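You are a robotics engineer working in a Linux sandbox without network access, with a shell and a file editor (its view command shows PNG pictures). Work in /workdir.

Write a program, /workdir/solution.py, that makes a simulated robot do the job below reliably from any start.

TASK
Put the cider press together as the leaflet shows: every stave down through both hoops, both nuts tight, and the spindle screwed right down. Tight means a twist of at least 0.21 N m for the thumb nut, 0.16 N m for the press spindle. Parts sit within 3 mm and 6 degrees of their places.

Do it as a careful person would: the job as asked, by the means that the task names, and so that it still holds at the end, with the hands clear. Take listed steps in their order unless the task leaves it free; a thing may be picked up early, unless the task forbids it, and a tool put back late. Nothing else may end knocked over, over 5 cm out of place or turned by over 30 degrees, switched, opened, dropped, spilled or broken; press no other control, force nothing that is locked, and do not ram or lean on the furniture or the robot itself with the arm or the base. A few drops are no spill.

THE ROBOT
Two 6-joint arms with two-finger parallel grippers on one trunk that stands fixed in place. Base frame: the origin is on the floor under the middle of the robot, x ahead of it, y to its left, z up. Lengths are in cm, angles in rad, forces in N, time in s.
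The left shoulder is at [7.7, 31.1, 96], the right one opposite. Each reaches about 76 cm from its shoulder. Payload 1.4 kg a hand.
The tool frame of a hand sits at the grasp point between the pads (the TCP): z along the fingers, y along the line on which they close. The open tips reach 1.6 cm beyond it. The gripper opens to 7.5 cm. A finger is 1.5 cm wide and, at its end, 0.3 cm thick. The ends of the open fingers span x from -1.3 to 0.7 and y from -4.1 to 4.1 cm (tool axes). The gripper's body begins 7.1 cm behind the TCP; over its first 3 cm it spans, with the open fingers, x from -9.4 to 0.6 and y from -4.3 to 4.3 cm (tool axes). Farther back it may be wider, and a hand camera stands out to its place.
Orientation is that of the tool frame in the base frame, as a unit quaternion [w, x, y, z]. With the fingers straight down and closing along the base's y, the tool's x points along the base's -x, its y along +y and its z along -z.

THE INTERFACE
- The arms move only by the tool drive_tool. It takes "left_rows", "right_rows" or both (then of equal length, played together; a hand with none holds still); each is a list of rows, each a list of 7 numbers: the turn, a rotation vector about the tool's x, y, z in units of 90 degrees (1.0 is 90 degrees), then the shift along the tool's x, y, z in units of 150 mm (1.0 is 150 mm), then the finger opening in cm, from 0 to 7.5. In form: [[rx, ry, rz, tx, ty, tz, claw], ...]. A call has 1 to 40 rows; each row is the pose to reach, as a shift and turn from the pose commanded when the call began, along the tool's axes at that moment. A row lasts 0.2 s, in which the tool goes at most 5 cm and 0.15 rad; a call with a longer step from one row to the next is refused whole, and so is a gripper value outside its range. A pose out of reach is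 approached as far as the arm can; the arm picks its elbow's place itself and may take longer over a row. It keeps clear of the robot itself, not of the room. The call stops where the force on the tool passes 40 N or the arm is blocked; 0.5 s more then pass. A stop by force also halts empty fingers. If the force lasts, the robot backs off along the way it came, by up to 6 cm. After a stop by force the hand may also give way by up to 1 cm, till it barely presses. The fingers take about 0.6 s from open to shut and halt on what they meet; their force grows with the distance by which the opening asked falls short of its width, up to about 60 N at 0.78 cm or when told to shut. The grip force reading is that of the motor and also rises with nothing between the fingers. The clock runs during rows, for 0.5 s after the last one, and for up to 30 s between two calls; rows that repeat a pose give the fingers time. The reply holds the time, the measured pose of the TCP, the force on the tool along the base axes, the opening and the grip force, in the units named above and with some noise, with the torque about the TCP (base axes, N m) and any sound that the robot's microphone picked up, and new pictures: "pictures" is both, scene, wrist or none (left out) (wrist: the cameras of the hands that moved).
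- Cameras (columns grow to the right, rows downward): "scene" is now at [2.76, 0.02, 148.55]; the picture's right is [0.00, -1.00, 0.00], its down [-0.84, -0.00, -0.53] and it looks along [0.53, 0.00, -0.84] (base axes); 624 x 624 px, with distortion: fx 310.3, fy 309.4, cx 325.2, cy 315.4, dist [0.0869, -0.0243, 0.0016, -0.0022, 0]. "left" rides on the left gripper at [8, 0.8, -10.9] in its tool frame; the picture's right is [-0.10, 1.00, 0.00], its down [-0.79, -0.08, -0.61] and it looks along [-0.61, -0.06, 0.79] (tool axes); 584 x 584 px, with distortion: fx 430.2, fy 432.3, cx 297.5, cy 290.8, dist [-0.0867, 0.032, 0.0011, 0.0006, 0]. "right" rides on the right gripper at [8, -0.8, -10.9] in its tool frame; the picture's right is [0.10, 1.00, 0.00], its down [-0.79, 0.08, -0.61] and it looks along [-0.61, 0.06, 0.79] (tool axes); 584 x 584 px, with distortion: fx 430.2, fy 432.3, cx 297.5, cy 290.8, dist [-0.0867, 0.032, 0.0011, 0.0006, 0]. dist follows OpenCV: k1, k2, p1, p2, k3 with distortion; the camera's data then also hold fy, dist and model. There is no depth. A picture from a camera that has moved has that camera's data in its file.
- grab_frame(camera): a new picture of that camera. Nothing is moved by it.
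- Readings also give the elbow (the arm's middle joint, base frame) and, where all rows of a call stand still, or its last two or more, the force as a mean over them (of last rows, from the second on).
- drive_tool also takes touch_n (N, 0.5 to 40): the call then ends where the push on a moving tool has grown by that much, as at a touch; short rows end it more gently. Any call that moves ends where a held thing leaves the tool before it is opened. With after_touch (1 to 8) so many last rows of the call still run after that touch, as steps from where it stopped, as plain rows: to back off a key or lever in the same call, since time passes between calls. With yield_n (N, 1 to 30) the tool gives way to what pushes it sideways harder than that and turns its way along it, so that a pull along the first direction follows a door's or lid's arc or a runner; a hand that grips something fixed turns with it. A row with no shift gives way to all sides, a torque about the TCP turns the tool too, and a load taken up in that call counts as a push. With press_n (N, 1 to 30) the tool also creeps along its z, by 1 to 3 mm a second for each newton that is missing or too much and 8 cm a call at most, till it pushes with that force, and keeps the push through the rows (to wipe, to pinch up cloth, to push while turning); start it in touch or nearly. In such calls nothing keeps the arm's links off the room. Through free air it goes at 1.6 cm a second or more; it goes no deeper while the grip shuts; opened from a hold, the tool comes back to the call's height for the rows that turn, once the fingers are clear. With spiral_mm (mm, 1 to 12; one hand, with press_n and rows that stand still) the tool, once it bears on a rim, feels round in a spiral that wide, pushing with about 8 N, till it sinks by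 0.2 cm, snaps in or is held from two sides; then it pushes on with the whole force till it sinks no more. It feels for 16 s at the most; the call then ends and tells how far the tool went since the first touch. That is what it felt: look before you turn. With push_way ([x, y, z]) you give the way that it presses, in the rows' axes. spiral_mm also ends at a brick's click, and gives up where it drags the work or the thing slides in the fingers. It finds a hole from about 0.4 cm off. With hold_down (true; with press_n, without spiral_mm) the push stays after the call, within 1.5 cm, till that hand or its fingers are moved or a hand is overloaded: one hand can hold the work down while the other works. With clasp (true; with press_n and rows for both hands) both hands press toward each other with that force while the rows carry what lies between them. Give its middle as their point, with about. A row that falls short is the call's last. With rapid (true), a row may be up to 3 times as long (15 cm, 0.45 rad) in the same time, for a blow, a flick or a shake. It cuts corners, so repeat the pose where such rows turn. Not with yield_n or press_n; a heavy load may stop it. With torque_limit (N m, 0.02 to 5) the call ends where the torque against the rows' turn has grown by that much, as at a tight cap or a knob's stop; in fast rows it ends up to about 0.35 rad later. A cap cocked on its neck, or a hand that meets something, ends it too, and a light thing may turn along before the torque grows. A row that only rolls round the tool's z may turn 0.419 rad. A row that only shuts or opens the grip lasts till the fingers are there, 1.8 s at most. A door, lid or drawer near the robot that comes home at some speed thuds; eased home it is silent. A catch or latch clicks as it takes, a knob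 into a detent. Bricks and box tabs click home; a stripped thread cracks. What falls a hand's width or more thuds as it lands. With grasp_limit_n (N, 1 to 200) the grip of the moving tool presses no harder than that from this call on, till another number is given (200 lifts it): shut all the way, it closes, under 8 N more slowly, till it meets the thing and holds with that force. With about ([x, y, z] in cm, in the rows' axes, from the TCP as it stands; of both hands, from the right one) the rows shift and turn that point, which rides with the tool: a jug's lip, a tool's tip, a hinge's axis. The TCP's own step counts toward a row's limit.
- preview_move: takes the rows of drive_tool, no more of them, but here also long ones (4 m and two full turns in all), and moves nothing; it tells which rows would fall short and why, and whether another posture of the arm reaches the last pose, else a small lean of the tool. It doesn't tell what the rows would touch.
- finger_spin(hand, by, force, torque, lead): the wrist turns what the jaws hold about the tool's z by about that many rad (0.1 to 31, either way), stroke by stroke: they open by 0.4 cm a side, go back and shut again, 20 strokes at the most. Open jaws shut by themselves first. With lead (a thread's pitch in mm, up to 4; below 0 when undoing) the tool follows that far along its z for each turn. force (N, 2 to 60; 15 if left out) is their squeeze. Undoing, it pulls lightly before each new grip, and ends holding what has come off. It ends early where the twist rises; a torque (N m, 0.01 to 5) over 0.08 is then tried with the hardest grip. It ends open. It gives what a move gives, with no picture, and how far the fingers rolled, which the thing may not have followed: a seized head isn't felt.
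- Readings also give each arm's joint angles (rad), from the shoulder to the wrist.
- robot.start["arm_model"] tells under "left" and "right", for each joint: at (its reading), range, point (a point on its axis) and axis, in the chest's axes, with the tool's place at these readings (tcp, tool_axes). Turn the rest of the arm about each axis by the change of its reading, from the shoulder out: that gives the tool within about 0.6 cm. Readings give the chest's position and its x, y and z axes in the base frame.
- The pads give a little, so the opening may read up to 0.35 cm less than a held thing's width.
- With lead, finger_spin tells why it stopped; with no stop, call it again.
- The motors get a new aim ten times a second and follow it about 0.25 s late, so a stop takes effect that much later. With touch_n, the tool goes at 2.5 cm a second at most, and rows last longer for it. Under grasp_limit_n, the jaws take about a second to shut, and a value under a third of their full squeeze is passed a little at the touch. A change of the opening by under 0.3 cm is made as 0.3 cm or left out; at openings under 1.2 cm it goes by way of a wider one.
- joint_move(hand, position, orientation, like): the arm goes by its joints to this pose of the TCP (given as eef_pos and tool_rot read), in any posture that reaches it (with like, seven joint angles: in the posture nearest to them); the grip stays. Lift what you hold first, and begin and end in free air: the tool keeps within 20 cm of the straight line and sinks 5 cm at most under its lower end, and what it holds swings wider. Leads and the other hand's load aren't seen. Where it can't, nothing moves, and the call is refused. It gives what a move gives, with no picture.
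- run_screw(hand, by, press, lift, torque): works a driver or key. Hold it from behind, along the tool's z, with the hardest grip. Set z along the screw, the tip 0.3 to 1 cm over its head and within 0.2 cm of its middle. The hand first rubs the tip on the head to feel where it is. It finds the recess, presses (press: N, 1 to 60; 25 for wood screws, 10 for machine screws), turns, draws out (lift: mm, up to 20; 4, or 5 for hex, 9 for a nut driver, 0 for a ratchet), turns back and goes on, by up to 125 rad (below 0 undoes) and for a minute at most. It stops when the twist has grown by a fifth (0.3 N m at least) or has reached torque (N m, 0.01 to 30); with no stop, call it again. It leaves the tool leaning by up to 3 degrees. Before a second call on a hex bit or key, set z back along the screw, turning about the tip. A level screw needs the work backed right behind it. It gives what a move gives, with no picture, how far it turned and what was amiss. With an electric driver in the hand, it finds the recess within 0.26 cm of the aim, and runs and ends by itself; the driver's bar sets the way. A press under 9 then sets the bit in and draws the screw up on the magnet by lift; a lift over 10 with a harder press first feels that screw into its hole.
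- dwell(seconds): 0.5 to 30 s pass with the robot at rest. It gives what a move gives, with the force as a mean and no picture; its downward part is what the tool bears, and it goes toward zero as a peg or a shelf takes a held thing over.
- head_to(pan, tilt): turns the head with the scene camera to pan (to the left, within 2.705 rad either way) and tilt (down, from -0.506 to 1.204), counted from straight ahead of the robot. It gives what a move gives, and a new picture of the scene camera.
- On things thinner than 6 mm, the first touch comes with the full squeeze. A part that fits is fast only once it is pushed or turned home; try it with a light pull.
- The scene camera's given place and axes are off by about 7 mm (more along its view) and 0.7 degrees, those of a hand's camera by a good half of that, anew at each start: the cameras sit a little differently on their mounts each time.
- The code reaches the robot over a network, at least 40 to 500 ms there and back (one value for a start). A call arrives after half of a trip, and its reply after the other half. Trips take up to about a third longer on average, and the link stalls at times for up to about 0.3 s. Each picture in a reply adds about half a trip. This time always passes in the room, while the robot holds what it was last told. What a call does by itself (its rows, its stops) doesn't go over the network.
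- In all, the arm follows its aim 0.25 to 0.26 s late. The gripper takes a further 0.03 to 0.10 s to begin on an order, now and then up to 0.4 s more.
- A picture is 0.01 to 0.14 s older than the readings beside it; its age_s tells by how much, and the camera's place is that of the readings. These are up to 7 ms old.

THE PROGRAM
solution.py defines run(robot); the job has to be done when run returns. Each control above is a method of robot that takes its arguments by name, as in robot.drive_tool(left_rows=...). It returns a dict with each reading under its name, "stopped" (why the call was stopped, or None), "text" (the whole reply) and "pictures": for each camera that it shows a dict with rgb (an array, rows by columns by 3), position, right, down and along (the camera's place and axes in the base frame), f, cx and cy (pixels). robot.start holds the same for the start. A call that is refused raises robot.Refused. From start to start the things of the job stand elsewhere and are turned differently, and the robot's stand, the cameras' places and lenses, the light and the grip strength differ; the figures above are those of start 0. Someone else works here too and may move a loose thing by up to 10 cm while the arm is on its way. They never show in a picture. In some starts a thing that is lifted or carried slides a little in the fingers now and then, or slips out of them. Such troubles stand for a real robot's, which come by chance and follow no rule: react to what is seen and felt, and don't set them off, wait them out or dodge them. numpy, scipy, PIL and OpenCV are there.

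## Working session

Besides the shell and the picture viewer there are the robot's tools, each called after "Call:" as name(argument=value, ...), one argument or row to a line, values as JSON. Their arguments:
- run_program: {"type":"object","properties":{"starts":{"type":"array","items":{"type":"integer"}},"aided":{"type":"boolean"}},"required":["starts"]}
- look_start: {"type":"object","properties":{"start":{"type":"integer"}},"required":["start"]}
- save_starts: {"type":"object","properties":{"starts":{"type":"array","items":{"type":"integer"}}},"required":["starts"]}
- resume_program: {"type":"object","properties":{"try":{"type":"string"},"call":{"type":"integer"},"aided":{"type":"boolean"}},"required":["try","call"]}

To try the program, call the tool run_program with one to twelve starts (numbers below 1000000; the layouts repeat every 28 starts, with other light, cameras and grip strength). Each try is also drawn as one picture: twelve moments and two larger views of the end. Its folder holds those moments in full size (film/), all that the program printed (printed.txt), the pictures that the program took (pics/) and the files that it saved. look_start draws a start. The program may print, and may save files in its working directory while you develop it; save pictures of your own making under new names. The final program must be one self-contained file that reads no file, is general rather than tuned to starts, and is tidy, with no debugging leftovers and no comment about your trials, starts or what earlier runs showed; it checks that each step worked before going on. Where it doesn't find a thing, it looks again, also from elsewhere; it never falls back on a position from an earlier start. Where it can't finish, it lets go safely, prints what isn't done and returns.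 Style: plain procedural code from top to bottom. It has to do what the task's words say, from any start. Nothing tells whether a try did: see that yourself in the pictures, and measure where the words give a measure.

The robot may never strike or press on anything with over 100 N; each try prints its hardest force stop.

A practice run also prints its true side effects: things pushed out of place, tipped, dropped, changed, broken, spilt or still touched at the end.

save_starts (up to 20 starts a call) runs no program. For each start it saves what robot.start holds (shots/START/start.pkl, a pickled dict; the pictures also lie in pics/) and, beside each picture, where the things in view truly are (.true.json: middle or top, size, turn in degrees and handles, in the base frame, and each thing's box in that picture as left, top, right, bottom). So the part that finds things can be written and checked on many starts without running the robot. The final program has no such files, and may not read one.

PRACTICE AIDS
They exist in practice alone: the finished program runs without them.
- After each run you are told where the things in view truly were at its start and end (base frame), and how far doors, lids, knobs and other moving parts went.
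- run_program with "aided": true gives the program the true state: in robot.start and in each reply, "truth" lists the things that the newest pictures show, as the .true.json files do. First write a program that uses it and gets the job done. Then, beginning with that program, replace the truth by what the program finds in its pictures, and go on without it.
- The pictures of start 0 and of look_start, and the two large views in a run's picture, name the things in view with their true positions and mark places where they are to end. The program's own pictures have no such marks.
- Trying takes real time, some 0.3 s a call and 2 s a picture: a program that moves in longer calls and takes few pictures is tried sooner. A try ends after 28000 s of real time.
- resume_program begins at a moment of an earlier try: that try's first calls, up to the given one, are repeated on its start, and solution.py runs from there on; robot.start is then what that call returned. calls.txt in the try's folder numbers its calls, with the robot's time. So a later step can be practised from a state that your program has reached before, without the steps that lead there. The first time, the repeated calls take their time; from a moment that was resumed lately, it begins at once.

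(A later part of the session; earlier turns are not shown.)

```bash
cd /workdir; cat p/07_plan.py p/07b_look.py
```

```text
# ---------------------------------------------------------------- choosing grips

def joined(*sets):
    return [np.concatenate(a) for a in zip(*sets)]


def grips(spots, tilts=np.r_[-60:45:7.5, 45:70:2.5, 75:121:7.5], depth=1.):
    """Tool poses in a thing's frame, with the widths gripped and a cost, for spots (point, headings, width, cost)."""
    found = []
    for point, headings, across, cost in spots:
        towards, tilt = grid(np.radians(headings), np.radians(tilts))
        found.append((backed(pose(leaning(towards, tilt), point), depth), np.full(len(tilt), across),
                      cost + .25 * np.minimum(tilt - .35, 1.5) ** 2))
    return joined(*found)


def face_grips(aside, depth, cost):
    """Grips on the two faces of the spindle's knob."""
    towards, roll = grid(np.radians(np.arange(0, 360, 3)), [-np.pi / 2, np.pi / 2])
    T = backed(pose(leaning(towards, np.pi / 2) @ turn(UP, roll), (SHAFT + .78) * UP), depth) @ pose(p=aside * EX)
    return T, np.full(len(T), 1.56), np.full(len(T), cost)


def bush_grips():
    """Grips on the beam's low bush, with the fingertips' lower corners down on the beam."""
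    towards, tilt = grid(np.radians(ALL_ROUND), np.radians(np.r_[15:45:5, 45:60:2.5]))
    R = leaning(towards, tilt)
    T = pose(R, BEAM_TOP * UP + .2 * turn(UP, towards)[:, :, 0] - R @ [.58, 0, TIPS])
    return T, np.full(len(T), 2.4), .3 + .25 * (tilt - .35) ** 2


def wall_grips(angles, across, cost):
    return grips([(turn(UP, np.radians(a)) @ [across / 2 + 4.04, 0, 5.35], [a - 90, a + 90], across, cost) for a in angles])


ALL_ROUND = np.arange(0, 360, 15)
GRIPS = dict(
    hoop=wall_grips((36, 72, 108, 144, 216, 252, 288, 324), 1.98, 0),
    stave=grips([([0, 0, z], headings, across, cost) for z, cost in ((8.3, .02), (7.6, 0))
                 for headings, across in (([0, 180], 1.2), ([90, 270], 2.3))]),
    plunger=grips([([0, 0, z], ALL_ROUND, 2.38, cost) for z, cost in ((8.7, 0), (7.6, .02))]),
    sleeve=grips([([0, 0, z], ALL_ROUND, 1.96, cost) for z, cost in ((3.7, 0), (2.4, .03), (4.9, .08))]),
    beam=grips([([x, 0, 1.08], [0, 180], 3.2, .04 * abs(x)) for x in (0, -3, 3)]),
    nut=grips([([0, 0, 1.08], ALL_ROUND, 3., 0)]),
    spindle=joined(grips([([0, 0, SHAFT + .5], ALL_ROUND, 2 * KNOB, 0)]), face_grips(0, 2.55, .3)))
# Further grips, too slight for fitting a part but good enough for moving it about the table.
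ANY_GRIPS = dict(
    GRIPS,
    hoop=joined(GRIPS['hoop'], wall_grips(range(18, 360, 36), 2.3, .3)),
    beam=joined(GRIPS['beam'], bush_grips()),
    spindle=joined(GRIPS['spindle'], face_grips(-1.3, 2.1, .4), face_grips(1.3, 2.1, .4),
                   grips([([0, 0, z], ALL_ROUND, across, cost) for z, across, cost in ((4.8, 1.1, .1), (3, 1.1, .2), (1.1, .94, .3))],
                         np.arange(22.5, 165, 7.5), .8)))
TURNED_OVER = {kind: pose(turn(EX, np.pi), height * UP) for kind, height in dict(stave=9, sleeve=5.6).items()}
# How far above its seat a part clears the press, and how far above it the close fit begins.
CLEAR = dict(hoop=9.4, stave=9., plunger=9., sleeve=8.8, beam=3.2, nut=1.4, spindle=3.6)
ENTRY = dict(CLEAR, stave=6.2, plunger=6.2)
# How far above its seat a threaded part meets its thread.
THREAD_TOP = dict(nut=.72, spindle=1.4)
# The heights above its seat at which a part may be let go. The beam slides down by itself: in the grip it would tip and jam.
DROPS = dict({kind: (0.,) for kind in CLEAR}, stave=(0., .6, 1.2, 1.8), beam=(1.9,), **{kind: (z,) for kind, z in THREAD_TOP.items()})
APPROACH, JAW_GAP, LIGHT_GRIP = 6., 1.3, 16
# Holes into which a fingertip can hook.
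HOLES = dict(nut=[[0, 0, .8]], beam=[[0, 0, BUSH_TOP]], hoop=SLOT * turn(UP, np.arange(10) * np.pi / 5)[:, 0])


def alike(kind, T):
    """The poses in which a part is just as it is at T."""
    return T @ pose(turn(UP, np.radians(ALL_ROUND if kind in ROUND else [0, 180])))


def upright(T):
    return T[2, 2] > .95


def lift_for(thing):
    """How far a part has to be lifted to come free."""
    if thing['on'] and base_of(thing)['kind'] == 'pan':
        return CLEAR[thing['kind']] + 1
    return 4. if thing['on'] else 2.


def pick_ease(hand, thing, start, tools, across, room):
    """How well a hand takes a thing at start with each of the tool poses; below 0 it cannot.

    The more often a thing has been tried, the less room the fingers ask for.
    """
    way = np.array([tools, backed(tools, APPROACH / 3), backed(tools, APPROACH), raised(tools, lift_for(thing))])
    worth = np.minimum(ease(hand, way).min(0) - .04, .25)
    good = np.flatnonzero(worth > 0)
    gap = clearance(hand, way[:3, good], across[good] + JAW_GAP, room).min(0, initial=9)
    worth[good] = np.where(gap > max(.17 - .1 * thing['tries'], -.1), (worth[good] + .2 * np.clip(gap, 0, .5)) * (1 - .5 * np.abs(tools[good, 2, 1])), -1)
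    return worth


def best_pick(thing, skip=()):
    """How well a part can be taken at best, were some things not there, and the balls that the arm then fills."""
    grip, across, _ = ANY_GRIPS[thing['kind']]
    worth = np.array([pick_ease(hand, thing, thing['T'], thing['T'] @ grip, across, obstacles(skip)) for hand in HANDS])
    h, g = np.unravel_index(worth.argmax(), worth.shape)
    return worth[h, g], arm_balls(HANDS[h], thing['T'] @ grip[g], across[g])


def best_plan(thing, goals, rise=2.5, start=None, drops=(0.,), choice=ANY_GRIPS):
    """The best hand and grip for taking a thing from start and lowering it by rise to one of the goals, or None.

    Where the hand cannot go all the way down, it may let go at the least of the heights drops that it gets to.
    """
    kind = thing['kind']
    start = thing['T'] if start is None else start
    grip, across, cost = choice[kind]
    if kind in TURNED_OVER and not upright(start):
        grip, across, cost = np.concatenate([grip, TURNED_OVER[kind] @ grip]), np.tile(across, 2), np.tile(cost, 2)
        goals = np.concatenate([goals, goals @ TURNED_OVER[kind]])
    cost = cost + RANDOM.uniform(0, .15 * thing['tries'], len(cost)) + .1 * thing['tries']
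    room, best = obstacles([thing]), None
    with_thing = prism_set([(BULK[kind], start)] + standing([thing]))
    for hand in HANDS:
        taking = pick_ease(hand, thing, start, start @ grip, across, with_thing)
        g, k = grid(np.flatnonzero(taking > 0), np.arange(len(goals)))
        put = goals[k] @ grip[g]
        near = slack(inverse(hand, raised(put, rise))) > -.1
        g, k, put = g[near], k[near], put[near]
        room_left = ease(hand, np.array([put, raised(put, rise + 1.5)])).min(0) - .04
        worth = np.where(room_left > 0, taking[g] + np.minimum(room_left, .25) * 1.5 - cost[g], -9)
        order = np.argsort(-worth)[:min(np.sum(worth > -9), 400)]
        for some in np.array_split(order, len(order) // 25 + 1):
            if not len(some) or best and worth[some[0]] + .2 < best['worth']:
                break
            heights = np.r_[drops, np.linspace(drops[-1], rise, 5)[1:]]
            gap = clearance(hand, raised(put[some], heights[:, None]), across[g[some]] + .7, room)
            gap = np.minimum.accumulate(gap[::-1])[::-1][:len(drops)]
            total = np.where(gap > .17, worth[some] + .25 * np.minimum(gap, .8) - .12 * np.array(drops)[:, None], -9)
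            d, j = np.unravel_index(total.argmax(), total.shape)
            if total[d, j] > (best['worth'] if best else -9):
                i = some[j]
                best = dict(worth=total[d, j], hand=hand, grip=grip[g[i]], across=across[g[i]], goal=goals[k[i]], drop=drops[d])
    return best


def seat_pose(seat):
    return seat['on']['T'] @ seat['T']


def seat_plan(thing, seat, start=None):
    kind = thing['kind']
    return best_plan(thing, alike(kind, seat_pose(seat)), CLEAR[kind], start, DROPS[kind], GRIPS)


def free_places(thing, way, count):
    """Poses in which a part can rest on the table in one way, well within reach and clear of all else."""
    T, half = NOW['table']
    spots = carried(T, RANDOM.uniform(-1, 1, (3000, 3)) * np.r_[half, 0])
    reach = np.sort(norm(spots[:, None, :2] - [SHOULDER[hand][:2] for hand in HANDS]))
    spots = spots[(reach[:, 0] > 28) & (reach[:, 0] < 60)]
    poses = resting(thing['kind'], way, spots, RANDOM.uniform(0, 2 * np.pi, len(spots)))
    points = carried(poses, SKIN[thing['kind']])
    room = np.minimum(gaps(points, 0., obstacles([thing]), 7.), inland(points)).min(1)
    return poses[room > 3][np.argsort(-(room + RANDOM.uniform(0, 4, len(room)))[room > 3])[:count]]


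def relay_plan(thing, seats):
    """The best move of a part to a place on the table from where it can go on to one of the seats, if any are given, or None."""
    kind, best = thing['kind'], None
    for way in RESTS[kind] if best_pick(thing)[0] > 0 else []:
        for T in free_places(thing, way, 60):
            onward = next(filter(None, (seat_plan(thing, seat, T) for seat in seats[:2])), None) if seats else dict(worth=9)
            if onward and (not best or onward['worth'] > best['worth']):
                plan = best_plan(thing, alike(kind, T))
                if plan and (not best or plan['worth'] > best['worth']):
                    best = dict(plan, worth=min(plan['worth'], onward['worth']))
            if best and best['worth'] > .55:
                break
        if best:
            return best
    return None


def hook_plan(thing):
    """The best hand, pose over a hole of a far part, and way for drawing that part nearer, or None."""
    kind, room, plans = thing['kind'], obstacles([thing]), []
    top = carried(thing['T'], MODEL[kind]['points'])[:, 2].max()
    for hand in HANDS:
        for hole in carried(thing['T'], HOLES[kind]) if kind in HOLES else []:
            towards, tilt, roll = grid(heading(hole - SHOULDER[hand]) + np.linspace(-.6, .6, 7), np.arange(.6, 1.2, .05), [-.8, 0, .8])
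            R, ways = leaning(towards, tilt) @ turn(UP, roll), -7 * turn(UP, towards)[:, :, 0]
            corner = np.c_[-np.sign(R[:, 2, :2].round(3)) * [.58, .3], np.full(len(R), TIPS)]
            tools = pose(R, [*hole[:2], top] - np.einsum('nij,nj->ni', R, corner))
            poses = np.array([raised(tools, 2.), tools, shifted(tools, ways / 2), shifted(tools, ways)])
            drawn_to = carried(thing['T'], SKIN[kind]) + ways[:, None]
            worth = np.min([ease(hand, poses).min(0) - .04, (clearance(hand, poses, 0., room).min(0) - .6) / 3,
                            gaps(drawn_to, 0., room).min(1) - .5], 0)
            plans.append(dict(worth=worth.max(), hand=hand, over=inv(thing['T']) @ tools[worth.argmax()], way=ways[worth.argmax()]))
    return max((plan for plan in plans if plan['worth'] > 0), key=lambda plan: plan['worth'], default=None)


# ---------------------------------------------------------------- looking round

def lookouts(hand, point, distances):
    """Tool poses from which a hand's camera sees a point, just below the fingertips."""
    towards, tilt, far = grid(heading(point - SHOULDER[hand]) + np.linspace(-1.6, 1.6, 13), np.arange(.1, 1.25, .22), distances)
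    R = leaning(towards, tilt)
    return pose(R, point - far[:, None] * (R @ [-.31, 0, .95]) - R @ MOUNT[hand][:3, 3])


def shown(hand, T, points, bodies):
    """The share of some points that a hand's camera sees past bodies, with the tool at T."""
    C = T @ MOUNT[hand]
    xy = flat(C, points)
    depth = cast(stage(C, bodies + hand_bodies(hand, T)), xy)[0]
    return np.mean((depth > (points - C[:3, 3]) @ C[:3, 2] - .5) & (np.abs(xy) < .6).all(1))


def look_at(points, distances, hands=HANDS, unlike=()):
    """Takes a picture of some points from well above the table, with the empty hand that sees them best, or returns None.

    It is taken from another side than the pictures unlike.
    """
    centre, room, bodies, options = points.mean(0), obstacles(), bodies_of(others_than([])), []
    for hand in hands:
        poses = lookouts(hand, centre, distances)
        poses = poses[ease(hand, poses) > .08]
        balls, radii = arm_balls(hand, poses, 7.5)
        poses = poses[((balls[..., 2] - radii).min(-1) > TABLE + 13) & (clearance(hand, poses, 7.5, room) > 2.9)]
        sight = centre - (poses @ MOUNT[hand])[:, :3, 3]
        worth = -.02 * norm(sight) - np.abs(unit(sight)[:, 2] + .75) + RANDOM.uniform(0, .3, len(poses))
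        for cam in unlike:
            worth += 1.5 * np.minimum(norm(unit(sight) - unit(centre - cam['T'][:3, 3])), .7)
        options += [(worth[i] + shown(hand, poses[i], points, bodies), hand, poses[i]) for i in np.argsort(-worth)[:15] if not held(hand)]
    for _, hand, T in sorted(options, key=lambda option: -option[0])[:4]:
        if travel(hand, T, 7.5):
            return review(snap(hand))
    return None


def watch(hand, points, way):
    """Brings a hand to where its camera sees points from another side than the other hand, which will take the poses way."""
    centre, worker = points.mean(0), OTHER[hand]
    poses = np.concatenate([tool(hand)[None], lookouts(hand, centre, [21, 26, 32])])
    sight = centre - (poses @ MOUNT[hand])[:, :3, 3]
    theirs = unit(centre - (way[0] @ MOUNT[worker])[:3, 3])
    worth = np.minimum(norm(np.cross(unit(sight), theirs)), .9) - .015 * norm(sight) - .8 * np.abs(unit(sight)[:, 2] + .55)
    worth[0] += .2
    good = np.flatnonzero(ease(hand, poses) > .06)
    good = good[clearance(hand, poses[good], width(hand), obstacles(), partner=as_partner(worker, way)) > 2]
    good = good[np.argsort(-worth[good])[:25]]
    bodies = hand_bodies(worker, way[0])
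    seen = np.array([shown(hand, poses[i], points, bodies) for i in good])
    for i in good[seen > .3][np.argsort(-(worth[good] + seen)[seen > .3])[:3]]:
        if i == 0 or travel(hand, poses[i], ask=False):
            return True
    return False


def around(point, size):
    return point + np.r_[np.eye(3), -np.eye(3)] * size


def scan(towards):
    """Turns the head, and returns its picture."""
    reply = NOW['robot'].head_to(pan=float(np.clip(towards, -2, 2)), tilt=.95)
    take_readings(reply)
    return camera('scene', reply['pictures']['scene'])


def inspect(point, distances):
    """Searches a place from two sides for what is lost."""
    cams = []
    for _ in range(2):
        cams += filter(None, [look_at(around(point, [8, 8, 0]), distances, unlike=cams)])
    for thing in lost_things() if cams else []:
        spot(thing, cams, True)


def sift(cam, any_way):
    """Searches a picture for what is lost. A part that may have fallen is then made sure of from two more sides."""
    for thing in lost_things() if cam else []:
        if thing['lost'] and spot(thing, [cam], any_way) and any_way and thing['kind'] in MASS:
            lose(thing)
            inspect(pivot(thing), [28, 35, 43])


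def search(any_way=True):
    """Looks for what is lost: where it was, then with the head, then with the hands all over the table."""
    T, half = NOW['table']
    for distances in ([30, 38], [24, 34, 46]):
        for thing in lost_things():
            if thing['was'] and thing['lost'] and any_way:
                inspect(pivot(thing), distances)
            elif thing['was'] and thing['lost']:
                sift(look_at(around(pivot(thing), [8, 8, 0]), distances), False)
    for aside in (0, -.6, .6):
        if lost_things():
            park()
            sift(review(scan(heading(T[:3, 3]) + aside)), any_way)
    spots = carried(T, np.transpose(grid([-.75, -.25, .25], np.linspace(-1.1, 1.1, 8), [0])) * np.r_[half, 0])
    for point in sorted(spots, key=lambda p: min(norm(p - SHOULDER[hand]) for hand in HANDS)):
        if lost_things():
            sift(look_at(around(point, [8, 8, 0]), [34, 42, 50]), any_way)
    if any(thing['kind'] in MASS or thing['kind'] in ('pan', 'rack') for thing in lost_things()):
        raise RuntimeError('I cannot find the ' + ', '.join(thing['kind'] for thing in lost_things()))


def survey():
    """Finds the table and everything on it, and learns on the way how the arms and cameras are off."""
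    for kind in ('leaflet', 'pan', 'rack'):
        new_thing(kind)
    for x, y in zip(*grid(np.arange(-2, 3) * 4.6, [-2.6, 2.6])):
        new_thing('stave', pose(p=[x, y, .6]), of_kind('rack')[0])
    for kind in ('hoop', 'beam', 'plunger', 'block', 'spindle', 'sleeve', 'sleeve', 'nut', 'nut'):
        new_thing(kind)
    park()
    for towards in (0, 1, -1):
        if NOW['table'] is None:
            map_table(scan(towards))
    if NOW['table'] is None:
        raise RuntimeError('I cannot find the table')
    for aside in (.7, -.7, 0):
        cam = scan(heading(NOW['table'][0][:3, 3]) + aside)
        map_table(cam)
    sift(cam, False)
    for hand in HANDS:
        start, cams = MOUNT[hand], []
        for towards in heading(NOW['table'][0][:3, 3] - SHOULDER[hand]) + SIDE[hand] * np.array([.35, -.15, .85, 1.35]):
            T = pose(leaning(towards, .4), SHOULDER[hand] + turn(UP, towards)[:, 0] * 30 + UP * 10)
            if travel(hand, T, 7.5):
                cams.append(snap(hand))
                fit_mount(cams, start)
                sift(review(cams[-1]), False)
    for _ in range(2):
        search(False)
        for thing in others_than([]):
            if not thing['checked'] and not thing['on'] and thing['kind'] != 'leaflet':
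                sift(look_at(around(pivot(thing), [4, 4, 0]), [28, 36, 44]), False)
    search(False)
```

```bash
cd /workdir; cat p/08_work.py p/09c_run.py p/dev.py p/x7.py
```

```text
# ---------------------------------------------------------------- taking and fitting parts

def relook(cams, thing, least=.33):
    """Looks at a standing thing again, allowing for ever more that it has moved. If it is not there, it counts as lost."""
    base = base_of(thing)
    for shift, angle, astray, worth in ((.08, .005, 0, least), (.8, .1, 0, .33), (.08, .005, base is not thing, .42)):
        before = COV.copy()
        doubt(base, spread(shift, angle, 0, 0))
        doubt(thing, astray * spread(.6, .1))
        if see(cams, [([thing], worth), (with_riders(base), .33)]):
            return True
        COV[:] = before
    lose(thing if fits(with_riders(base), .3) else base)
    return False


def grasp(thing, plan):
    """Grips a thing where it stands, and tells whether that worked."""
    hand, grip = plan['hand'], plan['grip']
    planned, opening = thing['T'], plan['across'] + plan.get('gap', JAW_GAP)
    if not travel(hand, backed(planned @ grip, APPROACH), opening, then=[planned @ grip]):
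        return False
    # A stave stands out little against the others in the rack.
    if not relook([snap(hand)], thing, .18 if base_of(thing)['kind'] == 'rack' else .33):
        return False
    moved = twist_to(planned, thing['T'])
    if norm(moved[:3]) > .6 or norm(moved[3:]) > .1:
        return False
    goal = thing['T'] @ grip
    stopped = play({hand: commands_for(hand, straight(aimed(hand), backed(goal, 2.5)) + straight(backed(goal, 2.5), goal, .7) + [goal])})
    trace('at grip', thing['kind'], twist_to(goal, tool(hand)), NOW['reply'][hand + '_wrist_force'])
    if not stopped:
        set_jaws(hand, 0., grasp_limit_n=200)
    trace('width', width(hand), plan['across'], NOW['reply'][hand + '_grip_force'])
    if stopped or abs(width(hand) + .1 - plan['across']) > .45:
        set_jaws(hand, opening)
        withdraw(hand)
        lose(thing)
        return False
    return True


def take(thing, plan):
    """Grips a part and lifts it. Tells whether that worked."""
    if not grasp(thing, plan):
        return False
    hand, grip = plan['hand'], plan['grip']
    lift, off = lift_for(thing), twist_to(np.eye(4), inv(tool(hand)) @ thing['T'] @ grip) * [1, 0, 1, 0, 1, 0]
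    settle_thing(thing, twisted(np.eye(4), off) @ inv(grip), spread(.12, .025), hand=hand)
    thing.update(seat=None, across=width(hand) + .1)
    set_load(hand, MASS[thing['kind']])
    glide(hand, raised(aimed(hand), lift), 1.)
    return True


def let_go(hand, T, cov, on=None):
    """Opens the hand, believing its load to come to rest at T, and draws back."""
    thing, opening = held(hand), width(hand) + .8
    set_jaws(hand, opening)
    settle_thing(thing, T, cov, on)
    set_load(hand, 0.)
    withdraw(hand)


def misfit(thing, seat):
    """How far a part is from its seat: sideways (at its fitting points), in height, and in tilt."""
    D = inv(seat_pose(seat)) @ where(thing)
    points = np.array([[-ROD, 0, 0], [ROD, 0, 0]]) if thing['kind'] in ('hoop', 'beam') else np.zeros((1, 3))
    D = D @ TURNED_OVER[thing['kind']] if D[2, 2] < 0 and thing['kind'] in TURNED_OVER else D
    there = carried(D, points)
    return norm(there[:, None, :2] - points[:, :2]).min(1).max(), there[:, 2].max(), np.arccos(min(D[2, 2], 1))


def see_held(hand, eyes, at_press):
    """Measures where a hand's load is, against the press or against whatever else shows. Tells whether it was seen."""
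    thing, pan, cams = held(hand), of_kind('pan')[0], [snap(eye) for eye in eyes]
    for slip, angle, shift in ((.08, .015, .03), (.6, .15, .5), (1.2, .4, .1), (.3, .1, 1.5)):
        before = COV.copy()
        doubt(thing, np.diag([slip, .03, slip, angle / 3, angle, angle / 3]) ** 2)
        doubt(pan, spread(shift, shift / 10, 0, 0) * at_press)
        if see(cams, [([thing], .33), (press(), .33)]) if at_press else see(cams, [([thing], .33)], others_than([])):
            return True
        COV[:] = before
    if at_press and not fits(press(), .33):
        lose(pan)
    return False


def feasible(hand, poses):
    """Tells whether a hand can take poses and open a little there."""
    return ease(hand, poses).min(0) > 0 and clearance(hand, poses, width(hand) + .6, obstacles()).min(0) > -.05


def fit_in(thing, plan, seat):
    """Lowers a held part to its seat, checking by sight that it goes in. Tells whether it is there, still held."""
    hand, kind = plan['hand'], thing['kind']
    way_round, entry = inv(seat_pose(seat)) @ plan['goal'], ENTRY[kind]

    def above(height):
        return raised(seat_pose(seat) @ way_round, height) @ inv(thing['T'])

    heights = np.array([entry + 1, CLEAR[kind] + 1.5, entry / 2, plan['drop']])
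    way = above(heights)
    if not travel(hand, way[1], then=way):
        return False
    mouths = [[-ROD, 0, 0], [ROD, 0, 0]] if kind in ('hoop', 'beam') else [[0, 0, 0]]
    marks = carried(raised(seat_pose(seat), entry + 5.6 * (kind == 'hoop')), mouths)
    eyes = [hand] + [OTHER[hand]] * watch(OTHER[hand], np.vstack([around(mark, 1) for mark in marks]), way)
    if not see_held(hand, eyes, True):
        return False
    for _ in range(5):
        if not feasible(hand, above(heights)):
            trace('not feasible', kind)
            return False
        glide(hand, above(entry + .7), 1.)
        if not see_held(hand, eyes, True):
            return False
        trace('over', kind, misfit(thing, seat))
        for _ in range(3):
            glide(hand, above(entry + .35), .2)
            trace('near', kind, misfit(thing, seat))
            if misfit(thing, seat)[0] < .13:
                break
            glide(hand, above(entry + 1.), .4)
        depth = min(entry - plan['drop'], 1.)
        stopped = glide(hand, above(entry - min(depth + .15, 1.)), .15)
        trace('felt', kind, misfit(thing, seat), NOW['reply'][hand + '_wrist_force'])
        COV[AT[hand][WANDER], AT[hand][WANDER]] += np.repeat([.2, .006], 3) ** 2
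        seen = see_held(hand, eyes, True)
        trace('in', kind, misfit(thing, seat), seen)
        if seen and not stopped and misfit(thing, seat)[1] < entry - .55 * depth:
            stopped = glide(hand, above(plan['drop'] + .1), .5)
            trace('down', kind, misfit(thing, seat), NOW['reply'][hand + '_wrist_force'])
            if not stopped and misfit(thing, seat)[1] < plan['drop'] + .55:
                return True
        glide(hand, raised(aimed(hand), entry + 1 - misfit(thing, seat)[1]), .5)
        fade(hand, 0.)
    return False


def set_down(thing, goal):
    """Puts a held part on the table, and tells whether it has left the hand."""
    hand = thing['hand']
    if travel(hand, raised(goal, 2.5) @ inv(thing['T']), then=[goal @ inv(thing['T'])]):
        see_held(hand, [hand], False)
        if feasible(hand, raised(goal, np.array([0, 2.])) @ inv(thing['T'])):
            glide(hand, goal @ inv(thing['T']), .5)
            let_go(hand, goal, spread(.25, .04, 0, 0))
            relook([snap(hand)], thing)
    return not held(hand)


def put_aside(thing):
    """Empties a hand on to a free place on the table."""
    hand = thing['hand']
    for way in RESTS[thing['kind']]:
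        goals = np.array([alike(thing['kind'], T) for T in free_places(thing, way, 150)]).reshape(-1, 4, 4)
        tools = raised(goals @ inv(thing['T']), np.array([[0], [2.5]]))
        good = np.flatnonzero(ease(hand, tools).min(0, initial=9) > .1)[:300]
        good = good[clearance(hand, tools[0, good], width(hand) + 1, obstacles()) > .3]
        for i in good[np.argsort(norm(tools[0, good, :3, 3] - tool(hand)[:3, 3]))[:3]]:
            if set_down(thing, goals[i]):
                return
    raise RuntimeError('there is no place to put the ' + thing['kind'] + ' down')


def relay(thing, plan):
    """Moves a part to another place on the table."""
    trace('RELAY', thing['kind'], plan['hand'], plan['worth'], thing['T'][:3, 3], plan['goal'][:3, 3])
    try:
        if take(thing, plan) and not set_down(thing, plan['goal']):
            put_aside(thing)
    except InterruptedError as mishap:
        print('Looking again:', mishap)


def fetch(thing, plan):
    """Hooks a fingertip into a part that is too far away to be gripped, and draws it nearer."""
    hand, planned = plan['hand'], thing['T']
    trace('FETCH', thing['kind'], hand, plan['worth'], plan['way'])
    if travel(hand, raised(planned @ plan['over'], 2.), 1.5) and relook([snap(hand)], thing) and norm(twist_to(planned, thing['T'])[:3]) < .6:
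        set_jaws(hand, 0., grasp_limit_n=LIGHT_GRIP)
        glide(hand, raised(thing['T'] @ plan['over'], -.6), .5, free=False)
        glide(hand, shifted(aimed(hand), plan['way']), .5, free=False)
        glide(hand, raised(aimed(hand), 2.5), .5)
        settle_thing(thing, shifted(thing['T'], plan['way']), spread(1., .2, 0, 0))
        set_jaws(hand, 5.)
        relook([snap(hand)], thing)


def seated(thing, seat):
    """Tells whether a part is in its seat, or on the start of its thread."""
    aside, high, tilt = misfit(thing, seat)
    return aside < .35 and high < THREAD_TOP.get(thing['kind'], 0) + .35 and tilt < .1


def seat_part(thing, plan, seat):
    """Takes a part to its seat, lets go, and looks where it has come to rest."""
    hand, kind = plan['hand'], thing['kind']
    trace('PLAN', kind, hand, plan['worth'], plan['across'], plan['drop'], np.degrees(np.arccos(-(plan['goal'] @ plan['grip'])[2, 2])))
    way_round = inv(seat_pose(seat)) @ plan['goal']
    try:
        if take(thing, plan) and fit_in(thing, plan, seat):
            let_go(hand, raised(seat_pose(seat) @ way_round, THREAD_TOP.get(kind, 0.)), spread(.08, .01, .5, .03), seat['on'])
            relook([snap(eye) for eye in HANDS], thing)
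            trace('SEATED', kind, not thing['lost'] and seated(thing, seat), misfit(thing, seat))
        elif held(hand):
            put_aside(thing)
    except InterruptedError as mishap:
        print('Looking again:', mishap)


def bring_nearer(loose, seats):
    """Moves one of some parts, none of which can be taken straight to a seat, or else has it looked for afresh."""
    thing = min(loose, key=lambda thing: thing['tries'])
    thing['tries'] += 1
    if thing['tries'] > 9:
        raise RuntimeError('I cannot reach to put in the ' + thing['kind'])
    if plan := relay_plan(thing, seats) or relay_plan(thing, []):
        relay(thing, plan)
    elif plan := hook_plan(thing):
        fetch(thing, plan)
    elif not thing['on']:
        lose(thing)


def fill(kind, seats):
    """Puts a part of a kind into each of the seats, in their order where that can be done."""
    for _ in range(2 * len(seats) + 12):
        search()
        for seat in seats:
            for thing in of_kind(kind):
                if not thing['seat'] and seated(thing, seat) and not any(other['seat'] is seat for other in THINGS):
                    settle_thing(thing, thing['T'], spread(.06, .01), seat['on'])
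                    thing['seat'] = seat
        free = [seat for seat in seats if not any(thing['seat'] is seat for thing in THINGS)]
        if not free:
            return
        loose = [thing for thing in of_kind(kind) if not thing['seat']]
        loose.sort(key=lambda thing: (base_of(thing)['kind'] == 'rack', min(norm(thing['T'][:3, 3] - SHOULDER[hand]) for hand in HANDS)))
        loose = [thing for thing in loose if base_of(thing)['kind'] == 'pan'] or loose[:4]
        for seat in free:
            plans = [(plan, thing) for thing in loose if (plan := seat_plan(thing, seat))]
            if plans:
                plan, thing = max(plans, key=lambda item: item[0]['worth'])
                seat_part(thing, plan, seat)
                thing['tries'] += 1
                break
        else:
            bring_nearer(loose, free)
    raise RuntimeError('the ' + kind + ' does not go in')


# ---------------------------------------------------------------- the job

def list_seats():
    """The places of the parts, in the leaflet's order."""
    pan, hoop = of_kind('pan')[0], of_kind('hoop')[0]

    def on_pan(z, places=(0,)):
        return [dict(on=pan, T=pose(p=[x, 0, z])) for x in places]

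    slots = [dict(on=hoop, T=pose(turn(UP, a + np.pi / 2), turn(UP, a) @ (SLOT * EX))) for a in np.arange(10) * np.pi / 5]
    return dict(hoop=on_pan(FLOOR), stave=slots, plunger=on_pan(FLOOR), sleeve=on_pan(FLOOR + HOOP_TOP, (-ROD, ROD)),
                beam=on_pan(14.8), nut=on_pan(16.68, (-ROD, ROD)), spindle=on_pan(13.55))


def hardest_first(slots):
    """Sorts the slots by how hard each would be to fill between the staves of all the others."""
    stave = min(of_kind('stave'), key=lambda thing: min(norm(thing['T'][:3, 3] - SHOULDER[hand]) for hand in HANDS))
    worth = []
    for slot in slots:
        NOW['ghosts'] = [(BULK['stave'], seat_pose(other)) for other in slots if other is not slot]
        plan = seat_plan(stave, slot)
        worth.append(plan['worth'] if plan else -9)
    NOW['ghosts'] = []
    trace('slots', worth)
    return [slots[i] for i in np.argsort(worth)]


def assemble():
    survey()
    seats = list_seats()
    trace_stage('survey', seats)
    bring_pan(seats)
    trace_stage('pan', seats)
    for kind in ('hoop', 'stave', 'plunger', 'sleeve', 'beam', 'nut'):
        fill(kind, hardest_first(seats[kind]) if kind == 'stave' else seats[kind])
        trace_stage(kind, seats)
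    # A nut that is tightened alone would tip the hoops, so both are run down first.
    first, second = of_kind('nut')
    screw_home(first, False)
    screw_home(second, True)
    screw_home(first, True)
    trace_stage('tight', seats)
    fill('spindle', seats['spindle'])
    trace_stage('spindle', seats)
    screw_home(of_kind('spindle')[0], True)


def undone():
    """What is still wrong with the press."""
    parts = [thing for thing in THINGS if thing['kind'] in MASS]
    wrong = [thing['kind'] + ' not in place' for thing in parts if not thing['seat'] or not seated(thing, thing['seat'])]
    return wrong + [thing['kind'] + ' not tight' for thing in parts if thing['kind'] in THREAD and not thing.get('tight')]


def run(robot):
    robot = trace_robot(robot)
    begin(robot)
    try:
        assemble()
        for hand in HANDS:
            look_at(around(of_kind('pan')[0]['T'][:3, 3] + 11 * UP, 6), [28, 34], [hand])
    except (RuntimeError, robot.Refused) as trouble:
        print('Stopped:', trouble)
        trace_trouble()
        NOW['ghosts'] = []
        for hand in HANDS:
            try:
                if held(hand):
                    put_aside(held(hand))
            except (RuntimeError, InterruptedError, robot.Refused) as trouble:
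                print('Stopped:', trouble)
    park()
    trace_stage('end', None)
    print('Not done: ' + ', '.join(undone()) if undone() else 'The press is put together.')


import pickle, time, os, sys
np.set_printoptions(precision=2, suppress=True, linewidth=200, formatter={'float': lambda x: '%.2f' % x})
DEV = dict(n=0, t0=time.time(), truth={}, pics=[], save=True, out=open('out.txt', 'a'))
NAMES = {'press pan': 'pan', 'hoop frame': 'hoop', 'stave': 'stave', 'wooden plunger': 'plunger', 'crossbeam': 'beam', 'spacer sleeve': 'sleeve', 'thumb nut': 'nut', 'press spindle': 'spindle'}
MIDDLE = dict(pan=[0, -1.4, 9], hoop=[0, 0, 3.1], stave=[0, 0, 4.5], plunger=[0, 0, 5.25], beam=[0, 0, 1.15], sleeve=[0, 0, 2.8], nut=[0, 0, .8], spindle=[0, 0, 4.05])
def fmt(a):
    if isinstance(a, (float, np.floating)): return '%.2f' % a
    if isinstance(a, (tuple, list)): return '(' + ' '.join(fmt(x) for x in a) + ')'
    return str(a)
def trace(*a):
    print('[%d %.0f]' % (DEV['n'], NOW['reply']['time_s']), *map(fmt, a), file=DEV['out'], flush=True)
def trace_play(commands, reply, stopped, options):
    if stopped: trace('STOP', list(commands), stopped[:150], [reply[h + '_wrist_force'] for h in commands])
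def trace_match(cams, edges, w, shift): DEV['match'] = cams, edges, w, shift
def overlay(cam, edge, w, shift):
    im = cv2.resize(cam['rgb'][..., ::-1].astype(np.uint8), None, fx=2, fy=2, interpolation=cv2.INTER_CUBIC)
    for p, wi in zip((edge['uv'] + edge['n'] * shift[:, None] + .5) * 2 - .5, w):
        cv2.circle(im, (int(p[0] * 16), int(p[1] * 16)), 18, (255, 80, 0) if wi > .25 else (0, 255, 255), -1, cv2.LINE_AA, 4)
    return im if cam['name'] == 'scene' else im[::-1, ::-1]
def trace_see(cams, group, points, worth, u):
    DEV['fits'] = DEV.get('fits', 0) + 1
    trace('  see%d' % DEV['fits'], '+'.join(c['name'][0] for c in cams), ' '.join('%s:%d/%.2f' % (t['kind'][:3], n, w) for t, n, w in zip(group, points, worth) if n or t is group[0]), '|u|=%.1f' % norm(u))
    if DEV['save'] and points.sum():
        _, edges, w, shift = DEV['match']; cut = np.cumsum([len(e['uv']) for e in edges])[:-1]
        os.makedirs('o', exist_ok=True)
        cv2.imwrite('o/%03d.jpg' % DEV['fits'], np.hstack([overlay(*a) for a in zip(cams, edges, np.split(w, cut), np.split(shift, cut))]), [cv2.IMWRITE_JPEG_QUALITY, 80])
def truth_of(thing):
    c = carried(where(thing), [MIDDLE.get(thing['kind'], [0, 0, 0])])[0]
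    cand = [t for t in DEV.get('last_truth', []) if NAMES.get(t['name']) == thing['kind']]
    if cand:
        t = min(cand, key=lambda t: norm(np.array(t['centre']) - c)); return np.array(t['centre']) - c, t.get('tilt')
def trace_belief(group):
    t = truth_of(group[0])
    if t and group[0]['kind'] != 'pan':
        p = truth_of(of_kind('pan')[0]); trace('    truth-belief', group[0]['kind'], t[0], 'tilt', t[1], 'pan', p and p[0])
class Spy:
    def __init__(self, robot): self.robot, self.start, self.Refused = robot, robot.start, robot.Refused; DEV['last_truth'] = robot.start.get('truth', [])
    def __getattr__(self, name):
        def call(**k):
            DEV['n'] += 1; r = getattr(self.robot, name)(**k)
            if r.get('truth'): DEV['last_truth'] = r['truth']
            extra = {a: b for a, b in r.items() if 'sound' in a or 'heard' in a or 'micro' in a}
            if extra: trace('SOUND', extra)
            for a in r:
                if a not in DEV.setdefault('keys', set(self.start)): DEV['keys'].add(a); trace('newkey', a, str(r[a])[:80])
            return r
        return call
def snapshot(tag):
    pickle.dump(dict(n=DEV['n'], NOW={k: v for k, v in NOW.items() if k != 'robot'}, STATE=STATE, COV=COV, THINGS=THINGS, MOUNT=MOUNT), open('snap_%s.pkl' % tag, 'wb'))
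    trace('SNAPSHOT', tag, 'call', DEV['n'], 'real %.0f cpu %.0f' % (time.time() - DEV['t0'], time.process_time()))
def restore(robot, path):
    d = pickle.load(open(path, 'rb')); NOW.update(d['NOW'], robot=robot); STATE[:] = d['STATE']; COV[:] = d['COV']; THINGS[:] = d['THINGS']; MOUNT.update(d['MOUNT']); DEV['n'] = d['n']
def trace_arms():
    for h in HANDS:
        x = STATE[AT[h]]; d = np.degrees
        trace(h, 'base', x[:3], d(x[3:6]), 'zeros', d(x[ZEROS]), 'give', d(x[GIVE]), 'tool', x[TOOL][:3], d(x[TOOL][3:]), 'mount', MOUNT[h][:3, 3])
def trace_spot(kind, T, like, edges, propped, gap, possible):
    DEV.setdefault('spots', []).append((kind, T, like, edges, propped, possible)); trace('    spot', kind, carried(T, [MIDDLE.get(kind, [0, 0, 0])])[0], 'yaw %.0f tilt %.0f' % (np.degrees(heading(T[:3, 0])), np.degrees(np.arccos(np.clip(T[2, 2], -1, 1)))), like, edges, 'P' * propped, gap, '' if possible else 'no')
def trace_views(thing, cams, any_way):
    if any_way and DEV['save']:
        DEV['views'] = DEV.get('views', 0) + 1; trace('  VIEWS', DEV['views'], thing['kind'], [c['name'] for c in cams], [(t['centre'], t.get('tilt')) for t in DEV.get('last_truth', []) if NAMES.get(t['name']) == thing['kind'] and (thing['kind'] != 'stave' or t.get('tilt', 0) > 3)])
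        pickle.dump(dict(cams=[{k: v.astype(np.uint8) if k == 'rgb' else v for k, v in c.items() if k not in ('planes', 'looks', 'signs')} for c in cams], index=[t is thing for t in THINGS].index(True), truth=DEV.get('last_truth'),
                         NOW={k: v for k, v in NOW.items() if k not in ('robot', 'reply')}, reply={k: v for k, v in NOW['reply'].items() if k != 'pictures'}, STATE=STATE, COV=COV, THINGS=THINGS, MOUNT=MOUNT), open('views%d.pkl' % DEV['views'], 'wb'))
def trace_robot(robot): return Spy(robot)
def trace_stage(tag, seats):
    NOW['seats'] = seats; snapshot(tag)
    if tag == 'end':
        for t in THINGS:
            if t['seat']: trace('final', t['kind'], misfit(t, t['seat']))
        trace('undone', undone())
def trace_trouble():
    import traceback; trace('TROUBLE', traceback.format_exc())
def resync(robot, path):
    restore(robot, path)
    for t in THINGS: t.setdefault('tries', 0)
    take_readings(robot.start)
    for h in HANDS: NOW['command'][h] = NOW['reading'][h]; NOW['calm'][h] = 0; NOW['opening'][h] = max(width(h), .1); fade(h, 0.)
    return NOW['seats']
def attempt(f):
    try: f()
    except (RuntimeError, InterruptedError) as e: print('Stopped', e); trace_trouble()
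    park(); trace_stage('end', NOW['seats'])
def run(robot):
    robot = Spy(robot); seats = resync(robot, '/workdir/runs/023_start1/snap_sleeve.pkl')
    t = of_kind('beam')[0]; t['T'] = pose(t['T'][:3, :3], [60, 45, 74]); lose(t)
    attempt(lambda: fill('beam', seats['beam']))
```

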